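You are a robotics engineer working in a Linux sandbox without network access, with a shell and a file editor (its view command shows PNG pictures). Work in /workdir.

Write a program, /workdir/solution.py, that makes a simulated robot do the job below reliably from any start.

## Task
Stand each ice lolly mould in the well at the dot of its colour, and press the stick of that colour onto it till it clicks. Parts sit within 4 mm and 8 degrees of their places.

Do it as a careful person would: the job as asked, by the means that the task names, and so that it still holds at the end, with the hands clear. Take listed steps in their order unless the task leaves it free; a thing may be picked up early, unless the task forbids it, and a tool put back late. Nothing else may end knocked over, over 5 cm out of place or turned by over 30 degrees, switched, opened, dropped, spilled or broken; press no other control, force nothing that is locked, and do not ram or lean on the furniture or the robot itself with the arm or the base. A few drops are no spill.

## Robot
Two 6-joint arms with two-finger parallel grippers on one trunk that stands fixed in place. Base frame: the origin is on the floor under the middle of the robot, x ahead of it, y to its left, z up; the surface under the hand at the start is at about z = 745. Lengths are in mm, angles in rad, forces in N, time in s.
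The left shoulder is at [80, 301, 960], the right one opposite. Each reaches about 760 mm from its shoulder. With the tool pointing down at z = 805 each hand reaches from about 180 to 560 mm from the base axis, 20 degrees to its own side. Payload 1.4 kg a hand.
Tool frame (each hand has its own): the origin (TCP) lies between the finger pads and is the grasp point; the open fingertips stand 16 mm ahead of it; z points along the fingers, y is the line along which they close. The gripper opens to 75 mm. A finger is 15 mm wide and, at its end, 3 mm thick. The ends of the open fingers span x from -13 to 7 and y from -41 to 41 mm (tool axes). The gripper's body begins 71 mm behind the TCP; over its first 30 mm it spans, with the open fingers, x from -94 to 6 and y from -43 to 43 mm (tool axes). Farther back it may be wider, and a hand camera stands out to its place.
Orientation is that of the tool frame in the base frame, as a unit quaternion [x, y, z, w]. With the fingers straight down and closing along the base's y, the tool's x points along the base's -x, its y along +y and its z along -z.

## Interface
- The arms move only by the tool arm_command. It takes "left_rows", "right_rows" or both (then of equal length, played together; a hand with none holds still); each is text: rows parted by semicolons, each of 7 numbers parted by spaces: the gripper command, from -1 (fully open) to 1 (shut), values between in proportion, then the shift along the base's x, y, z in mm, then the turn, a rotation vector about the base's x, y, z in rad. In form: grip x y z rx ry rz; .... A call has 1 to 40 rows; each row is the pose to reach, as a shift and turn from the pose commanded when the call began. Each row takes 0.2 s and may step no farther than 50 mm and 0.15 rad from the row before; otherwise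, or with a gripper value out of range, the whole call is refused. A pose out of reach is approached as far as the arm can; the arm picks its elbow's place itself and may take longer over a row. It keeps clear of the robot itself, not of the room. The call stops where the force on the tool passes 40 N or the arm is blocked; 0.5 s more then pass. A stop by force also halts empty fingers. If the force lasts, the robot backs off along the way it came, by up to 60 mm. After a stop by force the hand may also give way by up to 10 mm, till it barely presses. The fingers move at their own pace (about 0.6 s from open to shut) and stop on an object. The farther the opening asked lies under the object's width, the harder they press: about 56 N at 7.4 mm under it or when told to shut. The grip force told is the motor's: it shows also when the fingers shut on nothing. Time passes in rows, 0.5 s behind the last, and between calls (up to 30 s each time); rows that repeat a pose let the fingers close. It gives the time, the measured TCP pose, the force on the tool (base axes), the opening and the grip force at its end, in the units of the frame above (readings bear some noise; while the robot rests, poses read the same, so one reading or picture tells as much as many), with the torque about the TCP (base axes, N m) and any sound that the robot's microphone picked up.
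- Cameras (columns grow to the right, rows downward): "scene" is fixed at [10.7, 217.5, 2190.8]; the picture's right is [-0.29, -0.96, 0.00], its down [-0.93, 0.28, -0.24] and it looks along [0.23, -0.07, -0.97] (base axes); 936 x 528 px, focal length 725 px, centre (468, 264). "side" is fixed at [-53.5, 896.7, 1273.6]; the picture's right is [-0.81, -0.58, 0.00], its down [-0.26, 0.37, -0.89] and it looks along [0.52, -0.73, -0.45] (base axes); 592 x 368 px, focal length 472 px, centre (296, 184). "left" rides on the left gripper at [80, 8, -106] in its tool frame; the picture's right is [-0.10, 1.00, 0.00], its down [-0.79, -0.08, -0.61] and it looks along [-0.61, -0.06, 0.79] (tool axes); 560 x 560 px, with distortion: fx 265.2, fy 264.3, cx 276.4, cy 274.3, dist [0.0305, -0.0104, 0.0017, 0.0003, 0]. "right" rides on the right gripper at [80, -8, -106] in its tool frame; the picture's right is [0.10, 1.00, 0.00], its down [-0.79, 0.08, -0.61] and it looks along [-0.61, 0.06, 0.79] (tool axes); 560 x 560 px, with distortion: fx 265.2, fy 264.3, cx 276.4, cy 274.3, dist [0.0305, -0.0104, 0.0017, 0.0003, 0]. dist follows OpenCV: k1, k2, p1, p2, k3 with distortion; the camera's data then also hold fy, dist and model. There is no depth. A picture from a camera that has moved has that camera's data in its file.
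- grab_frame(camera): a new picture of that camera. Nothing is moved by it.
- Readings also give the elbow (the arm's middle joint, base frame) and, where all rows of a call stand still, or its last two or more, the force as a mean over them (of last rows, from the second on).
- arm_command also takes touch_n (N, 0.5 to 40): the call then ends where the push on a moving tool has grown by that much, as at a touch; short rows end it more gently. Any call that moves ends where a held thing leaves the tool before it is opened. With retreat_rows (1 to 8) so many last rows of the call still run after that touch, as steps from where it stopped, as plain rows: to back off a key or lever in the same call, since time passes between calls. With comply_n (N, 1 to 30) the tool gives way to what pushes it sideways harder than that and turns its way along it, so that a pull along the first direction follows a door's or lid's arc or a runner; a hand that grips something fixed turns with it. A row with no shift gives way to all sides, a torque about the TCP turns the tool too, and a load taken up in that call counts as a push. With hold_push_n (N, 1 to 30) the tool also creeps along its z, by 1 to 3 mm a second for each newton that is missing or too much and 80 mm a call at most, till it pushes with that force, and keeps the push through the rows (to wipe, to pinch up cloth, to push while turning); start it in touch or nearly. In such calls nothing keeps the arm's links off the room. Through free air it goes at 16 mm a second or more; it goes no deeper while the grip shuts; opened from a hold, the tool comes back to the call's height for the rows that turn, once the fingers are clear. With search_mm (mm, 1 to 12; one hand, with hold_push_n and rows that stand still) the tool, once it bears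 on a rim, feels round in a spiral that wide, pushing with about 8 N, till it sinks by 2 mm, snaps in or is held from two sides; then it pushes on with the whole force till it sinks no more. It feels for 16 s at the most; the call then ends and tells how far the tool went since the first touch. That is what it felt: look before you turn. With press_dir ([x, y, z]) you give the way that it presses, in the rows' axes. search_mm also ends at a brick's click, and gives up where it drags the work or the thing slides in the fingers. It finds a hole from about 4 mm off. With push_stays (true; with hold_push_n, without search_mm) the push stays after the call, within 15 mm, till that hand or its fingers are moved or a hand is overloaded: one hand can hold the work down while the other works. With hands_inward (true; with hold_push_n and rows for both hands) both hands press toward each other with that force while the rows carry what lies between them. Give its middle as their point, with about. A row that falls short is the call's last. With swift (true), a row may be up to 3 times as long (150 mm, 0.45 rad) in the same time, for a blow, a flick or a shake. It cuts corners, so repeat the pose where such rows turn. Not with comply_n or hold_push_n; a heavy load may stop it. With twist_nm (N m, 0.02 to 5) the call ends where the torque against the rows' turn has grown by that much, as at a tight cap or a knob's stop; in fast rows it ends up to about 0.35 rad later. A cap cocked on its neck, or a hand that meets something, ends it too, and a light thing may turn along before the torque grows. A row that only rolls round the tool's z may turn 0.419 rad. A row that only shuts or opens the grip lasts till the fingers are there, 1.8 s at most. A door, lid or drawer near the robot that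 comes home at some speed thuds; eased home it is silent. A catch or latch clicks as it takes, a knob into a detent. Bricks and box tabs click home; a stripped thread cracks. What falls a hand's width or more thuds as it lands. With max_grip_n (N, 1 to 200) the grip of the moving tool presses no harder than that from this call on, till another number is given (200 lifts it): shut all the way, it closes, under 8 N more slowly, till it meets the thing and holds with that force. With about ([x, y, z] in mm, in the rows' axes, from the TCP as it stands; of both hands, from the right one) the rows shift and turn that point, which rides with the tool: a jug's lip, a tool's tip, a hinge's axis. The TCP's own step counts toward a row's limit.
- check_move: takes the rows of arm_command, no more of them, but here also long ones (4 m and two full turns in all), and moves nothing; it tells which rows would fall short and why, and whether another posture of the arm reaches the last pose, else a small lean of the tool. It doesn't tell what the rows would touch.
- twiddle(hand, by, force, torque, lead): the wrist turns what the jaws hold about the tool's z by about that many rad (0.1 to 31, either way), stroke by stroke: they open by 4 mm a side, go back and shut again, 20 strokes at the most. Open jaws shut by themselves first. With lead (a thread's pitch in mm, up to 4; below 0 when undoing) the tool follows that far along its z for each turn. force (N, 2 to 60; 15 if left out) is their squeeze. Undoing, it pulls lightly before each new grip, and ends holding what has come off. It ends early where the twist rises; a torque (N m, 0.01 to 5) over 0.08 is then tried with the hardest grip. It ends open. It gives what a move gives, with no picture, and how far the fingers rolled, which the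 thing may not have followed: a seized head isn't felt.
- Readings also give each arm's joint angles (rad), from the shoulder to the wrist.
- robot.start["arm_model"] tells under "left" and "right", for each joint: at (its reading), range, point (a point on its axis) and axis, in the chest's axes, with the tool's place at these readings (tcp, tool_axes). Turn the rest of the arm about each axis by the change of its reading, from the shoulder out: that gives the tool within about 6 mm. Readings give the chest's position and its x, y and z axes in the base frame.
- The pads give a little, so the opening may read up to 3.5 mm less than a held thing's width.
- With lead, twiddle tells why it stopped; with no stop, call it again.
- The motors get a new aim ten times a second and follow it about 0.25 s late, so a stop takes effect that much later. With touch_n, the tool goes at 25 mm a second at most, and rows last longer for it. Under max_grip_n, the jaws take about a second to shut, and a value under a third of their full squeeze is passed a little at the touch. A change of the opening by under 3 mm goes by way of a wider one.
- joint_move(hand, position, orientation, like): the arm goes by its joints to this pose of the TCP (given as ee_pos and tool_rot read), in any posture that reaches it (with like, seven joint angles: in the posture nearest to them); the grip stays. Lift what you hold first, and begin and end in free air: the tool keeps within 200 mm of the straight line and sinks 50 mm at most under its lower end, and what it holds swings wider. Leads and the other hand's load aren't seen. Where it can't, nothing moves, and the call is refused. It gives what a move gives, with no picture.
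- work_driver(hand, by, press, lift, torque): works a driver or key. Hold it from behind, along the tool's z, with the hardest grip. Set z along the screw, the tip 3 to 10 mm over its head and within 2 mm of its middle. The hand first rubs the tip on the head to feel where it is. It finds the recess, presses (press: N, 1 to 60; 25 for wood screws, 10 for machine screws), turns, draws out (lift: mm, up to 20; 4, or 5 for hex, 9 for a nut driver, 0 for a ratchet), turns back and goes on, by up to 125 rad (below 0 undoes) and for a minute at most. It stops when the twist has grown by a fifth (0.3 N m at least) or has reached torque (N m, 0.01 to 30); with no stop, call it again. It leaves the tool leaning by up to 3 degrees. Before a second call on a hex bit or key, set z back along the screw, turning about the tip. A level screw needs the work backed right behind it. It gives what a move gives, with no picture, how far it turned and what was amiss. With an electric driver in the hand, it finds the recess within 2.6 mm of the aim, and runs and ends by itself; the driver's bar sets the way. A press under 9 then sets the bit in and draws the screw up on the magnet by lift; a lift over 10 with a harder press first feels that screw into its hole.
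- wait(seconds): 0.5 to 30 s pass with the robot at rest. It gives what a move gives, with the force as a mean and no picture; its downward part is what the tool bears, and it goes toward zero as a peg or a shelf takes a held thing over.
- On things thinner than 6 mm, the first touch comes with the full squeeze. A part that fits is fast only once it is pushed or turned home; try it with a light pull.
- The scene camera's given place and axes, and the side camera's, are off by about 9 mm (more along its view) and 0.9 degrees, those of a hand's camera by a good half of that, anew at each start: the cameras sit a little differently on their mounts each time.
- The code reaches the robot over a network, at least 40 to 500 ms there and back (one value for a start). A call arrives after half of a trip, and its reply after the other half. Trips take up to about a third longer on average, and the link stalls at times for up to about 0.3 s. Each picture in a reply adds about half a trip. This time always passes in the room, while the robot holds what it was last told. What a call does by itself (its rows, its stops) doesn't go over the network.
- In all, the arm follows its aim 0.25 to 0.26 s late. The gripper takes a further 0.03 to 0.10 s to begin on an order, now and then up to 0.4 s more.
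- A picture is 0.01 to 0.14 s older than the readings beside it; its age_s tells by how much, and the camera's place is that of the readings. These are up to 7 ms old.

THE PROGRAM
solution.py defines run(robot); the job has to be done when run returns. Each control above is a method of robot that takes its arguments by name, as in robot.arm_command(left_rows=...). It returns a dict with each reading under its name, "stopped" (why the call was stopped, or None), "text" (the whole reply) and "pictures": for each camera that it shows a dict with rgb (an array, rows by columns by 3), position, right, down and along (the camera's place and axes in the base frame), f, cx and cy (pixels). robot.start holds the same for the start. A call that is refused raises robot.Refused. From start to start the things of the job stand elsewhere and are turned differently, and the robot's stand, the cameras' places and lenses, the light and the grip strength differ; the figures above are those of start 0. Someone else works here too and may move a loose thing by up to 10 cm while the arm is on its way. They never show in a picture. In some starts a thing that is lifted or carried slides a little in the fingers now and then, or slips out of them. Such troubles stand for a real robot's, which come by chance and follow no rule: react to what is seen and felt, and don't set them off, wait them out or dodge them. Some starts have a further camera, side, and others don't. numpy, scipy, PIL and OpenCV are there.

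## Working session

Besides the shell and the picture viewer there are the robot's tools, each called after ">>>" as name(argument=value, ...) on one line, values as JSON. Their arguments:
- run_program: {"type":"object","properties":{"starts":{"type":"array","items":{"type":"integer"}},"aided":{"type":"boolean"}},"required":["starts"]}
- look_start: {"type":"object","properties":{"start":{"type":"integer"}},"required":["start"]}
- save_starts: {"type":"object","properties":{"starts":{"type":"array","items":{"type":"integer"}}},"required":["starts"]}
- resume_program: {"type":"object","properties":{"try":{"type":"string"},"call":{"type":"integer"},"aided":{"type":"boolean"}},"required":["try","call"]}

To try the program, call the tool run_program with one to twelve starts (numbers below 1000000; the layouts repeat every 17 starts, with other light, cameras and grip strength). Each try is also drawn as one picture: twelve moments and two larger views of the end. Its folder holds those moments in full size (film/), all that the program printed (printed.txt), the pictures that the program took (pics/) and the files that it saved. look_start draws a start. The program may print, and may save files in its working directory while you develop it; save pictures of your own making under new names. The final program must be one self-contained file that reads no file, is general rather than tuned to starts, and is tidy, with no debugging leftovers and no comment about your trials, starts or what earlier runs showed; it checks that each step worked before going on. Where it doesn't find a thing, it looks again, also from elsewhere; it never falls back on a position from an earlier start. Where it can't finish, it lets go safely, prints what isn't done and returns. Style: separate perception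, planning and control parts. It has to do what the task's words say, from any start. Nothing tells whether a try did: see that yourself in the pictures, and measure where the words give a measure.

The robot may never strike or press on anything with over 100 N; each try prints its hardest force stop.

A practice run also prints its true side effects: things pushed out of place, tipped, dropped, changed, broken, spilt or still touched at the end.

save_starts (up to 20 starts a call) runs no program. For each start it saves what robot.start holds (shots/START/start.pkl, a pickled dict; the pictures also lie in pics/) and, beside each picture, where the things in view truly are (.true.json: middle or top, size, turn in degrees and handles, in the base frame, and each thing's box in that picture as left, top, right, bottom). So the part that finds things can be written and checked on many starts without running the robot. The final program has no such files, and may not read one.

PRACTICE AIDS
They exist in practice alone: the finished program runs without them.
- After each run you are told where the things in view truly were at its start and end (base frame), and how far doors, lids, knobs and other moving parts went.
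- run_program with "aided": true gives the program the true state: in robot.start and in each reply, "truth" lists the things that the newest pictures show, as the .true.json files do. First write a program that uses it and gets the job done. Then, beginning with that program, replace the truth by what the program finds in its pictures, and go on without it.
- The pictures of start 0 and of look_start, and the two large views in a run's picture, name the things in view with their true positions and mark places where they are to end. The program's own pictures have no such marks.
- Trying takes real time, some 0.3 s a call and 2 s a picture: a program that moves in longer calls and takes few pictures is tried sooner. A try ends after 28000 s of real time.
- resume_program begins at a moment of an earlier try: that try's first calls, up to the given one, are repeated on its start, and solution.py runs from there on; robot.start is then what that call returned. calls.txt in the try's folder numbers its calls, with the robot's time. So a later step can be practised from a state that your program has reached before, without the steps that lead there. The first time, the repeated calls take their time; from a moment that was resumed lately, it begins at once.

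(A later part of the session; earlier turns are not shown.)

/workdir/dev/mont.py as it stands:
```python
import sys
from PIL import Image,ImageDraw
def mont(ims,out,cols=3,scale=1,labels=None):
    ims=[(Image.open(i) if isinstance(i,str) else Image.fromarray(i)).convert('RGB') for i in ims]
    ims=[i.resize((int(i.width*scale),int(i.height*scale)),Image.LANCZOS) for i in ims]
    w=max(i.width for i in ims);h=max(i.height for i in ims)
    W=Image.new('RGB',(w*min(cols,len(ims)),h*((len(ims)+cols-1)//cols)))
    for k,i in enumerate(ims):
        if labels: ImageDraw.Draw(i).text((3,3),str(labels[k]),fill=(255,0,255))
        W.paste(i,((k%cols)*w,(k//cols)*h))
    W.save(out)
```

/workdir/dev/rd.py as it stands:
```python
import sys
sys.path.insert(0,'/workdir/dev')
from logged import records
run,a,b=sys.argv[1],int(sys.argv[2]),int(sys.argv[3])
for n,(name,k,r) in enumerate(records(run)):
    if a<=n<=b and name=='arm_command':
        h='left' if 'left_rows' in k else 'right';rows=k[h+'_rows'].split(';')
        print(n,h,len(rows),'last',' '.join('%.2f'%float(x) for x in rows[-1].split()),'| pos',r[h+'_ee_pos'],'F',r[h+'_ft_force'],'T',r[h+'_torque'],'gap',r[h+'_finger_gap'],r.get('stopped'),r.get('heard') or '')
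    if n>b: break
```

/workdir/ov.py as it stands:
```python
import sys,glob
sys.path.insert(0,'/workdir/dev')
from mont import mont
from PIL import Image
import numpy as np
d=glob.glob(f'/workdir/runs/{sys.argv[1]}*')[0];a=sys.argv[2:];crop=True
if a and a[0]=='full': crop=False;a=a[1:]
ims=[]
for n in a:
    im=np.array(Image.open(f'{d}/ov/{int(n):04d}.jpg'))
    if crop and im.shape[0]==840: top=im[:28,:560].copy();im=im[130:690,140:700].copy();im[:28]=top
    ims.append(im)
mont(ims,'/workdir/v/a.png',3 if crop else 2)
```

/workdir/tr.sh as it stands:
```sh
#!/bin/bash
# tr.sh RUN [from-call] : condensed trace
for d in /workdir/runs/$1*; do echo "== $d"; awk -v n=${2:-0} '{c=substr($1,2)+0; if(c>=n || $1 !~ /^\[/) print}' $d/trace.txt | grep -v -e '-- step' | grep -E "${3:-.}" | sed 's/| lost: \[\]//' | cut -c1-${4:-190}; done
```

>>> run_program(starts=[8,12,14,19,20,7,11], aided=true)

```text
start 8: the program ran to its end; ended at 1244 s after 552 calls; force stops 0; side effects: none; picture: runs/024_start8/film.png
truly, at the start (base frame, mm): white lolly stand middle [558.0, 174.0, 763.0], turned -93.0 degrees; red lolly mould middle [649.0, 409.0, 785.0], turned -84.0 degrees; orange lolly mould middle [511.0, 493.0, 785.0], turned -97.0 degrees; yellow lolly mould middle [574.0, 372.0, 785.0], turned 134.0 degrees; green lolly mould middle [471.0, 288.0, 781.0], turned 3.0 degrees; blue lolly mould middle [472.0, 414.0, 785.0], turned 55.0 degrees; red lolly stick middle [363.0, -162.0, 762.0], turned 160.0 degrees; orange lolly stick middle [645.0, -153.0, 764.0], turned -148.0 degrees; yellow lolly stick middle [403.0, -281.0, 762.0], turned 31.0 degrees; green lolly stick middle [467.0, -15.0, 768.0], turned 155.0 degrees; blue lolly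 stick middle [638.0, -60.0, 766.0], turned -42.0 degrees; teal tray middle [561.0, 435.0, 751.0], turned -90.0 degrees
truly, at the end (base frame, mm): white lolly stand middle [558.0, 174.0, 763.0], turned -93.0 degrees; red lolly mould middle [564.0, 266.0, 791.0], turned -93.0 degrees; orange lolly mould middle [561.0, 220.0, 791.0], turned -93.0 degrees; yellow lolly mould middle [559.0, 174.0, 791.0], turned 87.0 degrees; green lolly mould middle [556.0, 128.0, 791.0], turned 88.0 degrees; blue lolly mould middle [554.0, 82.0, 791.0], turned 88.0 degrees; red lolly stick middle [564.0, 266.0, 818.0], turned 87.0 degrees; orange lolly stick middle [561.0, 220.0, 818.0], turned 87.0 degrees; yellow lolly stick middle [559.0, 174.0, 818.0], turned -92.0 degrees; green lolly stick middle [556.0, 128.0, 819.0], turned -90.0 degrees; blue lolly stick middle [554.0, 82.0, 818.0], turned -91.0 degrees
Trouble: the yellow mould slipped out of the fingers
Trouble: the left arm was stopped: stopped in row 1 (left hand): the held thing left the tool; the commanded pose is now the measured one
Trouble: the yellow mould lies otherwise than planned for
All five moulds stand in their wells, with their sticks clicked on.

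start 12: the program ran to its end; ended at 834 s after 365 calls; force stops 0; side effects: none; picture: runs/024_start12/film.png
truly, at the start (base frame, mm): white lolly stand middle [520.0, 175.0, 763.0], turned -90.0 degrees; red lolly mould middle [709.0, 517.0, 781.0], turned -17.0 degrees; orange lolly mould middle [436.0, 503.0, 785.0], turned -16.0 degrees; yellow lolly mould middle [545.0, 396.0, 785.0], turned -22.0 degrees; green lolly mould middle [476.0, 391.0, 785.0], turned 27.0 degrees; blue lolly mould middle [432.0, 439.0, 785.0], turned -78.0 degrees; red lolly stick middle [484.0, -17.0, 770.0], turned 111.0 degrees; orange lolly stick middle [560.0, -121.0, 802.0], turned -88.0 degrees; yellow lolly stick middle [496.0, -110.0, 766.0], turned 121.0 degrees; green lolly stick middle [361.0, 233.0, 763.0], turned 165.0 degrees; blue lolly stick middle [558.0, -71.0, 802.0], turned -88.0 degrees; teal tray middle [481.0, 452.0, 751.0], turned -75.0 degrees; grey tray middle [509.0, -98.0, 775.0], turned -88.0 degrees
truly, at the end (base frame, mm): white lolly stand middle [520.0, 176.0, 763.0], turned -90.0 degrees; red lolly mould middle [521.0, 267.0, 791.0], turned -88.0 degrees; orange lolly mould middle [521.0, 221.0, 791.0], turned -89.0 degrees; yellow lolly mould middle [520.0, 175.0, 791.0], turned -88.0 degrees; green lolly mould middle [521.0, 129.0, 791.0], turned 91.0 degrees; blue lolly mould middle [521.0, 83.0, 791.0], turned -89.0 degrees; red lolly stick middle [521.0, 267.0, 818.0], turned 93.0 degrees; orange lolly stick middle [521.0, 222.0, 818.0], turned -89.0 degrees; yellow lolly stick middle [495.0, -111.0, 766.0], turned 121.0 degrees; green lolly stick middle [521.0, 129.0, 818.0], turned -89.0 degrees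; blue lolly stick middle [521.0, 83.0, 818.0], turned -88.0 degrees; teal tray middle [481.0, 452.0, 751.0], turned -75.0 degrees
Not done: yellow stick

start 14: the program ran to its end; ended at 921 s after 455 calls; force stops 0; side effects: none; picture: runs/024_start14/film.png
truly, at the start (base frame, mm): white lolly stand middle [531.0, 239.0, 763.0], turned -75.0 degrees; red lolly mould middle [547.0, 523.0, 785.0], turned 131.0 degrees; orange lolly mould middle [470.0, 508.0, 785.0], turned -135.0 degrees; yellow lolly mould middle [596.0, 444.0, 785.0], turned 4.0 degrees; green lolly mould middle [396.0, 339.0, 781.0], turned 156.0 degrees; blue lolly mould middle [457.0, 420.0, 785.0], turned 117.0 degrees; red lolly stick middle [461.0, -25.0, 802.0], turned -90.0 degrees; orange lolly stick middle [527.0, -87.0, 766.0], turned 26.0 degrees; yellow lolly stick middle [407.0, -282.0, 762.0], turned 61.0 degrees; green lolly stick middle [391.0, 35.0, 762.0], turned 4.0 degrees; blue lolly stick middle [632.0, -48.0, 762.0], turned 165.0 degrees; teal tray middle [511.0, 485.0, 751.0], turned -90.0 degrees
truly, at the end (base frame, mm): white lolly stand middle [531.0, 239.0, 763.0], turned -75.0 degrees; red lolly mould middle [509.0, 328.0, 791.0], turned 105.0 degrees; orange lolly mould middle [520.0, 283.0, 791.0], turned -77.0 degrees; yellow lolly mould middle [532.0, 238.0, 791.0], turned -74.0 degrees; green lolly mould middle [543.0, 194.0, 791.0], turned 106.0 degrees; blue lolly mould middle [555.0, 150.0, 791.0], turned 104.0 degrees; red lolly stick middle [509.0, 328.0, 818.0], turned -75.0 degrees; orange lolly stick middle [521.0, 284.0, 819.0], turned 102.0 degrees; yellow lolly stick middle [532.0, 239.0, 819.0], turned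 -72.0 degrees; green lolly stick middle [544.0, 195.0, 819.0], turned -75.0 degrees; blue lolly stick middle [555.0, 150.0, 819.0], turned -77.0 degrees; teal tray middle [511.0, 485.0, 751.0], turned -90.0 degrees
All five moulds stand in their wells, with their sticks clicked on.

start 19: the program ran to its end; ended at 956 s after 435 calls; force stops 0; side effects: none; picture: runs/024_start19/film.png
truly, at the start (base frame, mm): white lolly stand middle [500.0, -12.0, 763.0], turned -115.0 degrees; red lolly mould middle [551.0, 282.0, 785.0], turned 80.0 degrees; orange lolly mould middle [529.0, 422.0, 781.0], turned 79.0 degrees; yellow lolly mould middle [561.0, 206.0, 785.0], turned -88.0 degrees; green lolly mould middle [344.0, 154.0, 781.0], turned -27.0 degrees; blue lolly mould middle [492.0, 291.0, 785.0], turned 93.0 degrees; red lolly stick middle [326.0, -312.0, 757.0], turned 180.0 degrees; orange lolly stick middle [610.0, -542.0, 762.0], turned 96.0 degrees; yellow lolly stick middle [505.0, -345.0, 771.0], turned -138.0 degrees; green lolly stick middle [363.0, -292.0, 762.0], turned 104.0 degrees; blue lolly stick middle [561.0, -250.0, 802.0], turned -90.0 degrees; grey tray middle [511.0, -275.0, 775.0], turned -90.0 degrees; teal tray middle [511.0, 235.0, 751.0], turned -90.0 degrees
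truly, at the end (base frame, mm): white lolly stand middle [500.0, -12.0, 763.0], turned -115.0 degrees; red lolly mould middle [539.0, 71.0, 791.0], turned 65.0 degrees; orange lolly mould middle [519.0, 29.0, 791.0], turned 66.0 degrees; yellow lolly mould middle [500.0, -12.0, 791.0], turned -115.0 degrees; green lolly mould middle [481.0, -54.0, 791.0], turned -115.0 degrees; blue lolly mould middle [461.0, -95.0, 791.0], turned 64.0 degrees; red lolly stick middle [539.0, 71.0, 818.0], turned -115.0 degrees; orange lolly stick middle [519.0, 29.0, 818.0], turned 67.0 degrees; yellow lolly stick middle [500.0, -12.0, 819.0], turned 66.0 degrees; green lolly stick middle [480.0, -53.0, 819.0], turned -115.0 degrees; blue lolly stick middle [461.0, -95.0, 818.0], turned -117.0 degrees
Trouble: the blue stick isn't seen where it was
All five moulds stand in their wells, with their sticks clicked on.

start 20: the program ran to its end; ended at 1073 s after 453 calls; force stops 0; side effects: none; picture: runs/024_start20/film.png
truly, at the start (base frame, mm): white lolly stand middle [485.0, 232.0, 763.0], turned 177.0 degrees; red lolly mould middle [574.0, 509.0, 785.0], turned 177.0 degrees; orange lolly mould middle [334.0, 499.0, 781.0], turned -107.0 degrees; yellow lolly mould middle [565.0, 452.0, 785.0], turned 169.0 degrees; green lolly mould middle [436.0, 372.0, 785.0], turned 55.0 degrees; blue lolly mould middle [481.0, 441.0, 785.0], turned -97.0 degrees; red lolly stick middle [459.0, -84.0, 802.0], turned -95.0 degrees; orange lolly stick middle [602.0, -91.0, 766.0], turned 40.0 degrees; yellow lolly stick middle [412.0, -110.0, 766.0], turned -172.0 degrees; green lolly stick middle [575.0, 119.0, 762.0], turned 34.0 degrees; blue lolly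 stick middle [555.0, 23.0, 762.0], turned -160.0 degrees; teal tray middle [511.0, 435.0, 751.0], turned -90.0 degrees; grey tray middle [508.0, -88.0, 775.0], turned -94.0 degrees
truly, at the end (base frame, mm): white lolly stand middle [486.0, 232.0, 763.0], turned 177.0 degrees; red lolly mould middle [578.0, 227.0, 791.0], turned 177.0 degrees; orange lolly mould middle [532.0, 229.0, 791.0], turned -3.0 degrees; yellow lolly mould middle [486.0, 232.0, 791.0], turned -1.0 degrees; green lolly mould middle [439.0, 233.0, 791.0], turned -2.0 degrees; blue lolly mould middle [394.0, 236.0, 791.0], turned 179.0 degrees; red lolly stick middle [578.0, 227.0, 819.0], turned -4.0 degrees; orange lolly stick middle [532.0, 229.0, 818.0], turned 178.0 degrees; yellow lolly stick middle [486.0, 231.0, 819.0], turned -1.0 degrees; green lolly stick middle [439.0, 234.0, 819.0], turned -180.0 degrees; blue lolly stick middle [394.0, 237.0, 819.0], turned 180.0 degrees; teal tray middle [511.0, 435.0, 751.0], turned -90.0 degrees
Trouble: the fingers don't get round the red stick
Trouble: the yellow stick slipped out of the fingers
All five moulds stand in their wells, with their sticks clicked on.

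start 7: the program ran to its end; ended at 1205 s after 537 calls; force stops 0; side effects: lolly stick green on the floor; picture: runs/024_start7/film.png
truly, at the start (base frame, mm): white lolly stand middle [484.0, 257.0, 763.0], turned -35.0 degrees; red lolly mould middle [562.0, 581.0, 785.0], turned -126.0 degrees; orange lolly mould middle [487.0, 586.0, 785.0], turned -166.0 degrees; yellow lolly mould middle [561.0, 506.0, 785.0], turned -88.0 degrees; green lolly mould middle [461.0, 478.0, 785.0], turned -81.0 degrees; blue lolly mould middle [360.0, 608.0, 781.0], turned -164.0 degrees; red lolly stick middle [372.0, 86.0, 762.0], turned -85.0 degrees; orange lolly stick middle [718.0, -156.0, 762.0], turned -70.0 degrees; yellow lolly stick middle [508.0, -99.0, 758.0], turned -105.0 degrees; green lolly stick middle [426.0, 83.0, 764.0], turned -86.0 degrees; blue lolly stick middle [601.0, 105.0, 769.0], turned 107.0 degrees; teal tray middle [511.0, 535.0, 751.0], turned -90.0 degrees
truly, at the end (base frame, mm): white lolly stand middle [484.0, 257.0, 763.0], turned -34.0 degrees; red lolly mould middle [408.0, 310.0, 791.0], turned -33.0 degrees; orange lolly mould middle [446.0, 283.0, 791.0], turned 146.0 degrees; yellow lolly mould middle [484.0, 258.0, 791.0], turned -33.0 degrees; green lolly mould middle [522.0, 231.0, 791.0], turned -33.0 degrees; blue lolly mould middle [560.0, 205.0, 791.0], turned -33.0 degrees; red lolly stick middle [408.0, 310.0, 818.0], turned 148.0 degrees; orange lolly stick middle [446.0, 283.0, 818.0], turned -33.0 degrees; yellow lolly stick middle [484.0, 257.0, 819.0], turned -33.0 degrees; green lolly stick middle [616.0, -796.0, 17.0], turned -10.0 degrees; blue lolly stick middle [560.0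, 205.0, 819.0], turned -33.0 degrees; teal tray middle [511.0, 535.0, 751.0], turned -90.0 degrees
Trouble: the green stick slipped out of the fingers
Trouble: the green stick isn't found
Trouble: the green stick isn't found
Trouble: the green stick isn't found
Trouble: the green stick isn't found
Trouble: the green stick isn't found
Trouble: the green stick isn't found
Not done: green stick

start 11: the program ran to its end; ended at 868 s after 424 calls; force stops 0; side effects: none; picture: runs/024_start11/film.png
truly, at the start (base frame, mm): white lolly stand middle [505.0, 238.0, 763.0], turned -91.0 degrees; red lolly mould middle [586.0, 505.0, 785.0], turned -89.0 degrees; orange lolly mould middle [359.0, 599.0, 781.0], turned 30.0 degrees; yellow lolly mould middle [568.0, 428.0, 785.0], turned -87.0 degrees; green lolly mould middle [353.0, 463.0, 781.0], turned -46.0 degrees; blue lolly mould middle [423.0, 524.0, 785.0], turned -92.0 degrees; red lolly stick middle [500.0, -40.0, 766.0], turned -70.0 degrees; orange lolly stick middle [562.0, -114.0, 803.0], turned -152.0 degrees; yellow lolly stick middle [317.0, 37.0, 762.0], turned -117.0 degrees; green lolly stick middle [262.0, 137.0, 762.0], turned 145.0 degrees; blue lolly stick middle [529.0, 59.0, 769.0], turned -90.0 degrees; teal tray middle [511.0, 485.0, 751.0], turned -90.0 degrees; grey tray middle [511.0, -25.0, 775.0], turned -90.0 degrees
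truly, at the end (base frame, mm): white lolly stand middle [505.0, 238.0, 763.0], turned -91.0 degrees; red lolly mould middle [507.0, 330.0, 791.0], turned -91.0 degrees; orange lolly mould middle [506.0, 284.0, 791.0], turned -90.0 degrees; yellow lolly mould middle [506.0, 238.0, 791.0], turned -91.0 degrees; green lolly mould middle [505.0, 192.0, 791.0], turned -91.0 degrees; blue lolly mould middle [504.0, 146.0, 791.0], turned -91.0 degrees; red lolly stick middle [508.0, 330.0, 819.0], turned 89.0 degrees; orange lolly stick middle [506.0, 284.0, 819.0], turned -90.0 degrees; yellow lolly stick middle [506.0, 238.0, 818.0], turned -92.0 degrees; green lolly stick middle [505.0, 192.0, 818.0], turned 89.0 degrees; blue lolly stick middle [505.0, 146.0, 819.0], turned -92.0 degrees; teal tray middle [511.0, 485.0, 751.0], turned -90.0 degrees
All five moulds stand in their wells, with their sticks clicked on.
```

```bash
cd /workdir; ./tr.sh 024_start7 0 'PICK|HANDOVER|SEAT|LAY|TROUBLE|took|!!|lift|SEARCH|SHIFT|EAS' 200 | tail -50
```

```text
[182 t393 r634] PICK red stick right h5 ah3 mis1/1 sp14 c5.4 total 5.4 least 1.5 tooltilt 19 at [368.  85. 761.] tilt 106 true [372.0, 86.0, 762.0] tilt 106
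[195 t427 r669]   took gap 10.8 of 11.9 F [-1.2 -2.   0.3]
[196 t427 r671]   lift 0.0
[198 t430 r678] HANDOVER red stick from right h0 ah7 mis-0/0 sp20 c0.4 cost 3.9
[205 t445 r701]   took gap 11.2 of 10.6 F [ 1.2  1.6 -0.6]
[210 t456 r716] SEAT red stick left tooltilt 3
[226 t490 r764]   !! None snap
[231 t494 r774] PICK orange stick right h4 ah9 mis22/-0 sp21 c7.6 total 7.6 least 1.5 tooltilt 63 at [ 715. -158.  760.] tilt 106 true [718.0, -156.0, 762.0] tilt 106
[243 t519 r796]   took gap 2.6 of 3.6 F [1.  0.1 2.9]
[244 t519 r798]   lift 0.0
[246 t522 r804] HANDOVER orange stick from right h0 ah7 mis0/-0 sp20 c0.5 cost 4.1
[256 t544 r840]   took gap 11.1 of 10.6 F [-0.1 -0.7 -0.4]
[260 t551 r854] SEAT orange stick left tooltilt 7
[277 t586 r922]   !! None snap
[282 t591 r936] PICK yellow stick right h5 ah12 mis0/0 sp16 c7.7 total 7.8 least 1.5 tooltilt 13 at [ 503. -102.  757.] tilt 79 true [508.0, -99.0, 758.0] tilt 79
[293 t613 r958]   took gap 10.7 of 11.9 F [-1.3 -0.5  1. ]
[294 t613 r960]   lift 0.2
[296 t617 r965] HANDOVER yellow stick from right h0 ah6 mis-0/-0 sp20 c0.8 cost 4.0
[303 t631 r986]   took gap 11.0 of 10.6 F [0.1 0.3 0.9]
[308 t642 r1003] SEAT yellow stick left tooltilt 16
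[323 t673 r1059]   !! None snap
[328 t678 r1075] EASING green stick
[328 t678 r1077] PICK green stick right h5 ah12 mis29/-6 sp14 c10.2 total 10.7 least 1.5 tooltilt 28 at [421.  82. 763.] tilt 91 true [426.0, 83.0, 764.0] tilt 91
[339 t706 r1098]   took gap 9.6 of 11.9 F [-1.1 -1.4  0.8]
[340 t706 r1101]   lift 0.6
[346 t718 r1119] HANDOVER green stick from right h0 ah5 mis-0/0 sp20 c1.4 cost 4.7
[348 t728 r1130] TROUBLE the green stick slipped out of the fingers
[348 t728 r1130] SEARCH green stick
[354 t743 r1150]   !! None thud, thud
[374 t790 r1200] TROUBLE the green stick isn't found
[374 t790 r1202] SEARCH green stick
[394 t840 r1253] TROUBLE the green stick isn't found
[394 t840 r1256] SEARCH green stick
[414 t889 r1313] TROUBLE the green stick isn't found
[414 t889 r1315] SEARCH green stick
[434 t937 r1371] TROUBLE the green stick isn't found
[434 t937 r1374] SEARCH green stick
[454 t986 r1427] TROUBLE the green stick isn't found
[454 t986 r1430] SEARCH green stick
[474 t1034 r1484] TROUBLE the green stick isn't found
[474 t1034 r1486] EASING blue stick
[474 t1034 r1529] PICK blue stick left h1 ah9 mis16/-16 sp31 c15.1 total 15.3 least 1.5 tooltilt 30 at [597. 103. 768.] tilt 101 true [601.0, 105.0, 769.0] tilt 101
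[483 t1080 r1564]   took gap 22.1 of 24.0 F [ 0.6 -0.1  1.1]
[484 t1080 r1566]   lift 0.3
[486 t1085 r1574] HANDOVER blue stick from left h4 ah4 mis0/-0 sp20 c0.5 cost 9.9
[493 t1101 r1595]   took gap 2.7 of 3.6 F [-0.2  0.3  0.2]
[498 t1110 r1610] HANDOVER blue stick from right h0 ah4 mis-0/0 sp20 c2.6 cost 6.0
[506 t1130 r1635]   took gap 10.9 of 10.6 F [0.  0.2 1.5]
[511 t1141 r1648] SEAT blue stick left tooltilt 21
[524 t1167 r1690]   !! None snap
```

```bash
cd /workdir; ./tr.sh 024_start12 0 'PICK|TROUBLE|SEARCH|SHIFT|EAS|eas|found|END|SURVEY' 200 | tail -40
```

```text
== /workdir/runs/024_start12
[22 t49 r120] SURVEY rm1.09 om1.03 ym1.23 gm1.11 bm1.14 rs1.07 os1.17 ys1.18 gs1.14 bs1.19[]
[22 t49 r120] SEARCH orange mould
[29 t89 r158]   found orange mould 1.18 at [445. 499. 787.] tilt 0 true [436.0, 503.0, 785.0] tilt 0
[29 t89 r163] PICK red mould left h0 ah7 mis23/-5 sp32 c5.1 total 5.3 least 1.5 tooltilt 57 at [722. 509. 780.] tilt 1 true [709.0, 517.0, 781.0] tilt 0
[60 t142 r248] PICK orange mould left h0 ah6 mis2/0 sp17 c0.8 total 0.8 least 1.5 tooltilt 11 at [445. 499. 787.] tilt 0 true [436.0, 503.0, 785.0] tilt 0
[84 t191 r326] PICK yellow mould left h0 ah2 mis2/0 sp20 c1.1 total 1.1 least 1.5 tooltilt 16 at [554. 388. 785.] tilt 1 true [545.0, 396.0, 785.0] tilt 0
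[115 t244 r415] PICK green mould left h0 ah4 mis-1/-2 sp18 c1.1 total 1.1 least 1.5 tooltilt 15 at [484. 385. 785.] tilt 0 true [476.0, 391.0, 785.0] tilt 0
[141 t292 r504] PICK blue mould left h0 ah1 mis0/1 sp19 c0.9 total 0.9 least 1.5 tooltilt 19 at [442. 433. 785.] tilt 1 true [432.0, 439.0, 785.0] tilt 0
[169 t342 r585] PICK red stick right h4 ah7 mis-2/-5 sp16 c6.8 total 6.9 least 1.5 tooltilt 63 at [485. -26. 769.] tilt 108 true [484.0, -17.0, 770.0] tilt 108
[217 t439 r732] PICK orange stick left h0 ah7 mis18/-3 sp23 c4.5 total 4.7 least 1.5 tooltilt 45 at [ 557. -135.  802.] tilt 1 true [560.0, -121.0, 802.0] tilt 0
[253 t500 r837] PICK green stick left h0 ah9 mis0/-1 sp13 c2.2 total 2.2 least 1.5 tooltilt 45 at [366. 227. 762.] tilt 73 true [361.0, 233.0, 763.0] tilt 73
[287 t564 r944] PICK blue stick left h0 ah7 mis13/-2 sp24 c3.2 total 3.6 least 1.5 tooltilt 39 at [556. -85. 802.] tilt 0 true [558.0, -72.0, 802.0] tilt 0
[322 t623 r1049] EASING yellow stick
[322 t623 r1084]   easing False
[322 t623 r1084] SEARCH yellow stick
[333 t689 r1133]   found yellow stick 1.23 at [ 489. -124.  765.] tilt 106 true [495.0, -111.0, 766.0] tilt 106
[333 t689 r1145] SEARCH yellow stick
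[341 t725 r1176]   found yellow stick 1.21 at [ 489. -123.  765.] tilt 105 true [495.0, -111.0, 766.0] tilt 106
[341 t725 r1189] EASING yellow stick
[341 t725 r1222]   easing False
[341 t725 r1222] SEARCH yellow stick
[349 t779 r1270]   found yellow stick 1.22 at [ 490. -124.  766.] tilt 106 true [495.0, -111.0, 766.0] tilt 106
[349 t779 r1282] SEARCH yellow stick
[358 t817 r1319]   found yellow stick 1.23 at [ 490. -126.  765.] tilt 106 true [495.0, -111.0, 766.0] tilt 106
[365 t834 r1336] END cpu 237 rss 438 ['yellow stick']
```

```bash
cd /workdir; ./tr.sh 024_start7 328 . 220 | head -32; sed -n '338,356p' runs/024_start7/calls.txt | cut -c1-260; rm -f v/a.png; python3 ov.py 024_start7 338 340 342 343 345 346
```

```text
== /workdir/runs/024_start7
[328 t678 r1069]   look right yellow mould:True 0.2mm 0.6d; yellow stick:True 1.1mm 0.7d 
[328 t678 r1069]   HOME yellow stick [0.2 0.3 0.6] true [484.0, 257.0, 819.0] tilt 0
[328 t678 r1075] EASING green stick
[328 t678 r1077]   easing False
[328 t678 r1077] PICK green stick right h5 ah12 mis29/-6 sp14 c10.2 total 10.7 least 1.5 tooltilt 28 at [421.  82. 763.] tilt 91 true [426.0, 83.0, 764.0] tilt 91
[331 t695 r1089]   look right green stick:True 2.4mm 0.3d 
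[331 t695 r1089]   adjusted h5 ah12 mis28/-5 sp13 c4.9
[333 t698 r1092]   look right green stick:True 0.8mm 0.1d 
[336 t702 r1095]   settle 4.3->2.8 in 3
[338 t704 r1097]   look right green stick:True 0.4mm 0.1d 
[338 t704 r1097]   settle 1.2->1.2 in 0
[339 t706 r1098]   took gap 9.6 of 11.9 F [-1.1 -1.4  0.8]
[340 t706 r1100]   look right green stick:True 1.4mm 18.2d 
[340 t706 r1101]   lift 0.6
[342 t711 r1108]   look right green stick:None 0.0mm 0.0d 
[342 t711 r1108]   vantage left[ 479.8    0.7 1053.3]
[345 t718 r1117]   look left rack:True 3.4mm 0.3d 
[345 t718 r1117]   lies_flat rack True
[345 t718 r1117] EXAMINE green stick
[346 t718 r1119]   find_held 1.21
[346 t718 r1119]   examined 1.21
[346 t718 r1119] HANDOVER green stick from right h0 ah5 mis-0/0 sp20 c1.4 cost 4.7
[348 t728 r1130] TROUBLE the green stick slipped out of the fingers
[348 t728 r1130] SEARCH green stick
[351 t736 r1142]   look scene  
[352 t736 r1144]   look side  
[352 t736 r1145]   vantage right[ 132.4 -678.3  931.3]
[354 t743 r1150]   !! None thud, thud
[355 t743 r1151]   look right green stick:False 0.0mm 0.0d | lost: ['green stick']
[358 t752 r1161]   look left  
[360 t755 r1165]   look left  
338 704.5 s grab_frame
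339 706.0 s arm_command
340 706.2 s grab_frame
341 710.8 s arm_command
342 711.0 s grab_frame
343 716.9 s arm_command
344 718.4 s arm_command
345 718.6 s grab_frame
346 719.2 s grab_frame
347 725.0 s arm_command
348 728.4 s arm_command
349 733.3 s arm_command
350 736.3 s arm_command
351 736.5 s grab_frame
352 737.1 s grab_frame
353 741.8 s arm_command
354 743.1 s arm_command
355 743.3 s grab_frame
356 748.8 s arm_commandTraceback (most recent call last):
  File "/workdir/ov.py", line 10, in <module>
    im=np.array(Image.open(f'{d}/ov/{int(n):04d}.jpg'))
                ~~~~~~~~~~^^^^^^^^^^^^^^^^^^^^^^^^^^^^
    fp = builtins.open(filename, "rb")
FileNotFoundError: [Errno 2] No such file or directory: '/workdir/runs/024_start7/ov/0343.jpg'
```

```bash
cd /workdir; export OMP_NUM_THREADS=1 OPENBLAS_NUM_THREADS=1; rm -f v/a.png; python3 ovz.py 024_start7 331:gs 338:gs 340:gs 342:gs 345:gs 351:gs 352:gs 355:gs; python3 dev/rd.py 024_start7 338 355
```

```text
339 right 1 last 1.00 0.00 0.00 0.00 0.00 0.00 0.00 | pos [420.1, 49.6, 779.2] F [-1.1, -1.4, 0.8] T [-0.01, 0.01, 0.0] gap 9.6 None 
341 right 17 last 1.00 -49.79 -3.02 82.28 -0.00 -0.01 -0.01 | pos [370.7, 48.9, 850.7] F [0.9, 1.3, -0.2] T [0.02, 0.01, -0.02] gap 9.5 None 
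343 left 22 last 0.40 320.61 -485.55 -77.36 -0.42 0.05 0.38 | pos [504.4, 56.1, 937.8] F [-2.5, 1.4, -0.8] T [-0.03, 0.01, -0.04] gap 21.9 None 
344 left 1 last -1.00 0.00 0.00 0.00 0.00 0.00 0.00 | pos [505.5, 55.4, 938.6] F [-1.5, -0.3, 0.1] T [0.0, -0.01, -0.02] gap 74.3 None 
347 left 22 last -1.00 -319.70 488.10 77.65 0.43 -0.04 -0.39 | pos [186.1, 543.4, 1012.0] F [0.8, 0.5, -0.7] T [0.01, -0.03, -0.01] gap 74.3 None 
348 right 13 last 1.00 27.50 1.30 1.26 0.74 -0.02 0.21 | pos [399.0, 50.7, 862.7] F [0.7, 0.6, 0.7] T [-0.05, 0.03, 0.01] gap 2.2 None 
349 right 21 last 1.00 -21.31 -526.49 100.89 0.21 0.65 -1.80 | pos [374.9, -474.5, 950.3] F [-1.8, 0.6, -0.9] T [0.01, 0.0, 0.01] gap 2.2 None 
350 right 11 last 1.00 -187.37 -64.43 57.97 0.19 0.13 -0.84 | pos [189.2, -540.5, 1010.6] F [0.5, 0.2, -0.6] T [-0.02, 0.01, -0.01] gap 2.2 None 
353 right 11 last 1.00 6.26 -212.02 -180.52 -0.23 0.46 0.59 | pos [197.0, -747.4, 836.7] F [-1.3, 1.0, 0.5] T [-0.01, 0.0, 0.01] gap 2.2 None 
354 right 1 last -1.00 0.00 0.00 0.00 0.00 0.00 0.00 | pos [197.2, -749.0, 837.8] F [0.3, 1.8, 0.2] T [0.01, -0.05, -0.01] gap 74.7 None thud, thud
```

View /workdir/v/a.png

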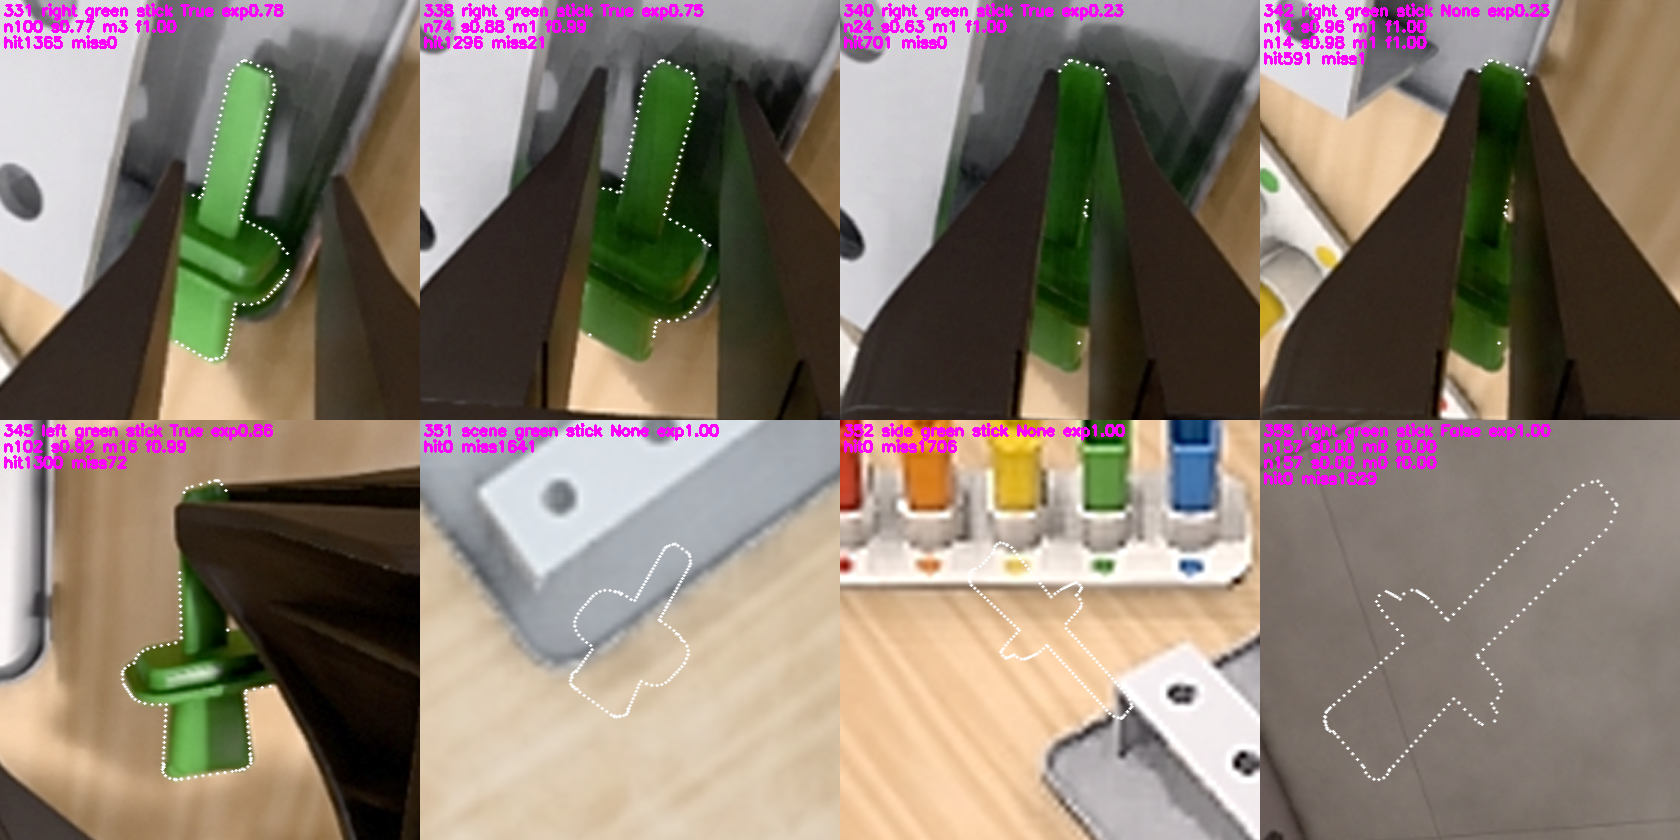

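```bash
cd /workdir; cat src/f_grasps.py src/dims.py; ./tr.sh 024_start8 0 'TROUBLE|!! stop' ; ./tr.sh 024_start20 0 'TROUBLE|!! stop'; ./tr.sh 024_start19 0 'TROUBLE|!! stop'
```

```text
# ======================================================================================
# Planning: clearances and grasps
# ======================================================================================

# A pair of faces to pinch: closing axis, width, two corners of the range of the pinch point, cost.
Hold = namedtuple("Hold", "axis width first last cost")
HOLDS = {"mould": (Hold(0, 27.0, (0, -3, 52), (0, 3, 64), 0.0), Hold(1, 41.0, (0, 0, 52), (0, 0, 64), 0.4),
                   Hold(0, 23.0, (0, 0, 8), (0, 0, 40), 1.0), Hold(1, 37.0, (0, 0, 8), (0, 0, 40), 1.2)),
         "stick": (Hold(0, 10.6, (0, -3, 17), (0, 3, 31), 0.0), Hold(1, 24.0, (0, 0, 14), (0, 0, 32), 1.0),
                   Hold(1, 42.9, (-2, 0, 1), (2, 0, 2), 0.8), Hold(0, 29.1, (0, -8, 1), (0, 8, 2), 1.0),
                   Hold(0, 3.6, (0, -2, -50), (0, 2, -14), 0.3), Hold(1, 11.9, (0, 0, -48), (0, 0, -14), 0.6),
                   Hold(2, 8.75, (-6, 18, -1.6), (6, 19.5, -1.6), 1.5), Hold(2, 8.75, (8, -15, -1.6), (11, 15, -1.6), 1.5)),
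         "rack": (Hold(1, 46.0, (-20, 50, 58.5), (20, 50, 58.5), 0.0),)}
SEATING_HOLDS = 2
PASSING_HOLDS = {"mould": (2, 3), "stick": (4, 5)}
CLOSING_AXES = np.array([turn(2, np.pi / 2), np.eye(4), turn(0, np.pi / 2)])
STANDOFF = 55.0
HALF_TURN = turn(2, np.pi)
IMPOSSIBLE = 100.0

# A grasp's genes: hold, mirrored, flipped, pinch point (3 shares), swing round the closing axis, how far the
# pinch point lies ahead of the TCP, two angles by which the fingers are off the faces, and the spare opening.
GENE_LOW = np.array([0, 0, 0, 0, 0, 0, -7.0, 0, -0.7, -0.7, 7])
GENE_HIGH = np.array([9, 1, 1, 1, 1, 1, 14.0, 12.5, 0.7, 0.7, 32])
GENE_STEP = np.array([0, 0, 0, 0.25, 0.25, 0.18, 0.14, 2.0, 0.1, 0.12, 3.0])
GRASP = np.dtype([("pose", float, (4, 4)), ("held", float, (4, 4)), ("width", float), ("opening", float), ("cost", float),
                  ("hold", int), ("genes", float, len(GENE_STEP))])


def clearance(bodies, obstacles, enough=25.0, hopeless=-6.0):
    """For bodies with arrays of poses, the least gap to the obstacles, up to enough; a wider overlap counts as deeper."""
    count = max(len(T) for _, T, _ in [*bodies, *obstacles] if T.ndim == 3)
    least = np.full(count, enough)
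    for shape, T, margin in sorted(bodies, key=lambda body: body[0].radius):
        for other, U, other_margin in obstacles:
            relative = np.broadcast_to(inv(U) @ T, (count, 4, 4))
            rough = other.distance(carry(relative, shape.centre[None])[:, 0]) - shape.radius - margin - other_margin
            near = np.flatnonzero((rough < least) & (least > hopeless))
            for some in np.array_split(near, len(near) // 200 + 1) if len(near) else ():
                gaps = other.distance(carry(relative[some].astype(np.float32), shape.cloud))
                least[some] = np.minimum(least[some], gaps.min(1) - 0.1 * (gaps < -0.5).sum(1) - margin - other_margin)
    return least


def table_clearance(bodies):
    """For bodies with arrays of poses, the least gap to the table and to the wall behind it."""
    gaps = []
    for shape, T, margin in bodies:
        corners = carry(T, shape.corners)
        gaps.append(np.minimum(corners[..., 2].min(-1) - TABLE_Z, WALL_X - corners[..., 0].max(-1)) - margin)
    return np.min(gaps, 0)


def shortfall(value, wanted, cost):
    """A cost that grows from 0 at the wanted value to the given cost at 0."""
    return cost * np.maximum(1 - value / wanted, 0) ** 2


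def barrier(value, least, slope=1.0):
    """A cost that rules out values under the least, and still tells how far under they are."""
    return np.where(value < least, IMPOSSIBLE + slope * (least - value), 0)


def make_grasps(kind, genes):
    """The tool's pose in the part's frame as the fingers shut, and once they have drawn the part square."""
    genes = np.clip(genes, GENE_LOW, GENE_HIGH)
    hold = genes[:, 0].astype(int)
    axis, width, first, last, cost = (np.array(column)[hold] for column in zip(*HOLDS[kind]))
    mirrored, flipped, shares, (swing, ahead, lean, twist, spare) = genes[:, 1], genes[:, 2], genes[:, 3:6], genes[:, 6:].T
    square = (turn(2, np.pi * mirrored) @ pose(p=first + shares * (last - first)) @ CLOSING_AXES[axis]
              @ turn(1, swing) @ pose(POINT_DOWN) @ turn(2, np.pi * flipped))
    back = pose(p=np.outer(ahead, -UP) + (2, 0, 0))
    grasps = np.zeros(len(genes), GRASP)
    grasps["pose"], grasps["held"] = square @ turn(0, lean) @ turn(2, twist) @ back, square @ back
    grasps["width"], grasps["opening"], grasps["hold"], grasps["genes"] = width, np.minimum(width + spare, OPEN), hold, genes
    grasps["cost"] = cost + 0.6 * (ahead / 12) ** 4 + 0.3 * ((shares - 0.5) ** 2).sum(1) + 9 * (lean ** 2 + twist ** 2) + 0.01 * spare
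    return grasps


def own_cost(kind, grasps):
    """The fingers have to pass by the part itself, and pinch nothing but the faces meant."""
    part = [(SHAPES[kind], np.eye(4), 0)]
    pinching = clearance(gripper_bodies("left", grasps["held"], grasps["width"] + 8), part, 4.0)
    passing = np.min([clearance(gripper_bodies("left", grasps["pose"] @ shift(z=-back), grasps["opening"]), part, 8.0) for back in (0, 10, 24)], 0)
    return barrier(pinching, 1.4) + shortfall(pinching, 3, 3) + barrier(passing, 1.8) + shortfall(np.maximum(passing, 0), 8, 5)


@lru_cache(None)
def grasps_of(kind, askew=False):
    """Grasps all round a part, square to its faces or askew."""
    random, count = np.random.default_rng(3), 24000 if askew else 5000
    genes = random.uniform(GENE_LOW, GENE_HIGH, (count, len(GENE_STEP)))
    genes[:, :3] = random.integers(0, (len(HOLDS[kind]), 2, 2), (count, 3))
    genes[:, 6], genes[:, 7] = random.uniform(0, 2 * np.pi, count), random.uniform(4, 12, count)
    genes[:, 8:10] *= 0.85 * askew
    genes[:, 10] = random.uniform(9, 21, count) + 12 * np.abs(genes[:, 8:10]).sum(1)
    grasps = make_grasps(kind, genes)
    grasps["cost"] += own_cost(kind, grasps)
    return grasps[grasps["cost"] < IMPOSSIBLE]


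def grasp_as_held(part, width):
    """The grasp that a hand really has on a part."""
    grasp = np.zeros(1, GRASP)
    grasp["pose"] = grasp["held"] = inv(part.local)
    grasp["width"], grasp["opening"] = width, width + 12
    pinch = carry(grasp["held"], np.array([[-2.0, 0, 7]]))[0, 0]
    grasp["hold"] = np.argmin([np.linalg.norm(pinch - np.clip(pinch, h.first, h.last)) + abs(width - h.width)
                               + 40 * (1 - abs(grasp["held"][0, h.axis, 1])) for h in HOLDS[part.kind]])
    return grasp[0]


def holds_at(part, gap, angle=np.pi):
    """The tool poses, in a held part's frame, that fit the fingers' gap and lie within an angle of the supposed one."""
    grasps, supposed = grasps_of(part.kind), inv(part.local)
    mm, turned = apart(supposed, grasps["held"])
    return np.concatenate([supposed[None], grasps["held"][(np.abs(grasps["width"] - gap - 1) < 4) & (turned <= angle) & (mm < 30 * angle)]])


def varied(grasps, count, angle=0.45):
    """The cheapest grasps that differ from each other."""
    grasps, chosen = grasps[np.argsort(grasps["cost"], kind="stable")], []
    left = np.ones(len(grasps), bool)
    while left.any() and len(chosen) < count:
        chosen.append(left.argmax())
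        best = grasps["pose"][chosen[-1]]
        cosine = ((grasps["pose"][:, :3, :3] * best[:3, :3]).sum((1, 2)) - 1) / 2
        left &= (cosine < np.cos(angle)) | (np.linalg.norm(grasps["pose"][:, :3, 3] - best[:3, 3], axis=1) > 16)
    return grasps[chosen]


def climb(random, genes, cost_of, step, rounds, brood=14):
    """Improves each row of genes by random changes that grow smaller; gives the genes and their costs."""
    genes, costs, rows = genes.copy(), cost_of(genes), np.arange(len(genes))
    for size in np.geomspace(1, 0.3, rounds):
        shape = (len(genes), brood, genes.shape[1])
        tried = genes[:, None] + size * step * random.normal(size=shape) * (random.random(shape) < 0.55)
        tried_costs = cost_of(tried.reshape(-1, shape[2])).reshape(shape[:2])
        best = tried_costs.argmin(1)
        better = tried_costs[rows, best] < costs
        genes[better], costs[better] = tried[rows, best][better], tried_costs[rows, best][better]
    return genes, costs
MOULD = dict(x=27.0, y=41.0, r=7.6, height=72.0, foot_x=19.5, foot_y=33.5, foot_r=6.0, wall=2.4)
STICK = dict(x=29.1, y=42.9, r=8.6, flange=2.75, plug_x=21.7, plug_y=34.8, plug_r=5.3, plug=6.0, chamfer=1.5,
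             blade_x=3.6, blade_y=11.85, blade=54.6, point=3.9, point_y=7.7,
             grip_x=10.6, grip_y=23.5, neck_y=18.7, grip_r=2.4, grip=36.5, ear_r=4.2, ear_y=8.6, ear_z=34.5)
STAND = dict(x=248.0, y=83.7, r=17.3, base=5.6, floor=10.0, plate=10.0, height=36.0, pitch=46.1, well_x=31.5, well_y=45.6, well_r=11.8,
             wall=3.8, dot_y=-31.6, dot_r=6.6)
TRAY = dict(x=189.5, y=220.3, r=16.5, rim=9.0, flare=0.3)
RACK = dict(x=190.0, y=221.5, r=18.0, rim=10.0, flare=1.0, row=50.0, deck=46.0, front=76.0, back=76.0, height=60.0, hole_r=7.0)
LEAFLET = dict(x=420.0, y=149.0, height=265.0)
== /workdir/runs/024_start8
[104 t261 r401] TROUBLE the yellow mould slipped out of the fingers
[105 t262 r403]   !! stopped in row 1 (left hand): the held thing left the tool; the commanded pose is now the measured one None
[105 t262 r403] TROUBLE the left arm was stopped: stopped in row 1 (left hand): the held thing left the tool; the commanded pose is now the measured one
[178 t424 r653] TROUBLE the yellow mould lies otherwise than planned for
== /workdir/runs/024_start20
[166 t409 r642] TROUBLE the fingers don't get round the red stick
[186 t463 r707]   !! stopped in row 33 (right hand): the held thing left the tool; the commanded pose is now the measured one None
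[188 t467 r709] TROUBLE the yellow stick slipped out of the fingers
== /workdir/runs/024_start19
[224 t501 r800] TROUBLE the blue stick isn't seen where it was
```

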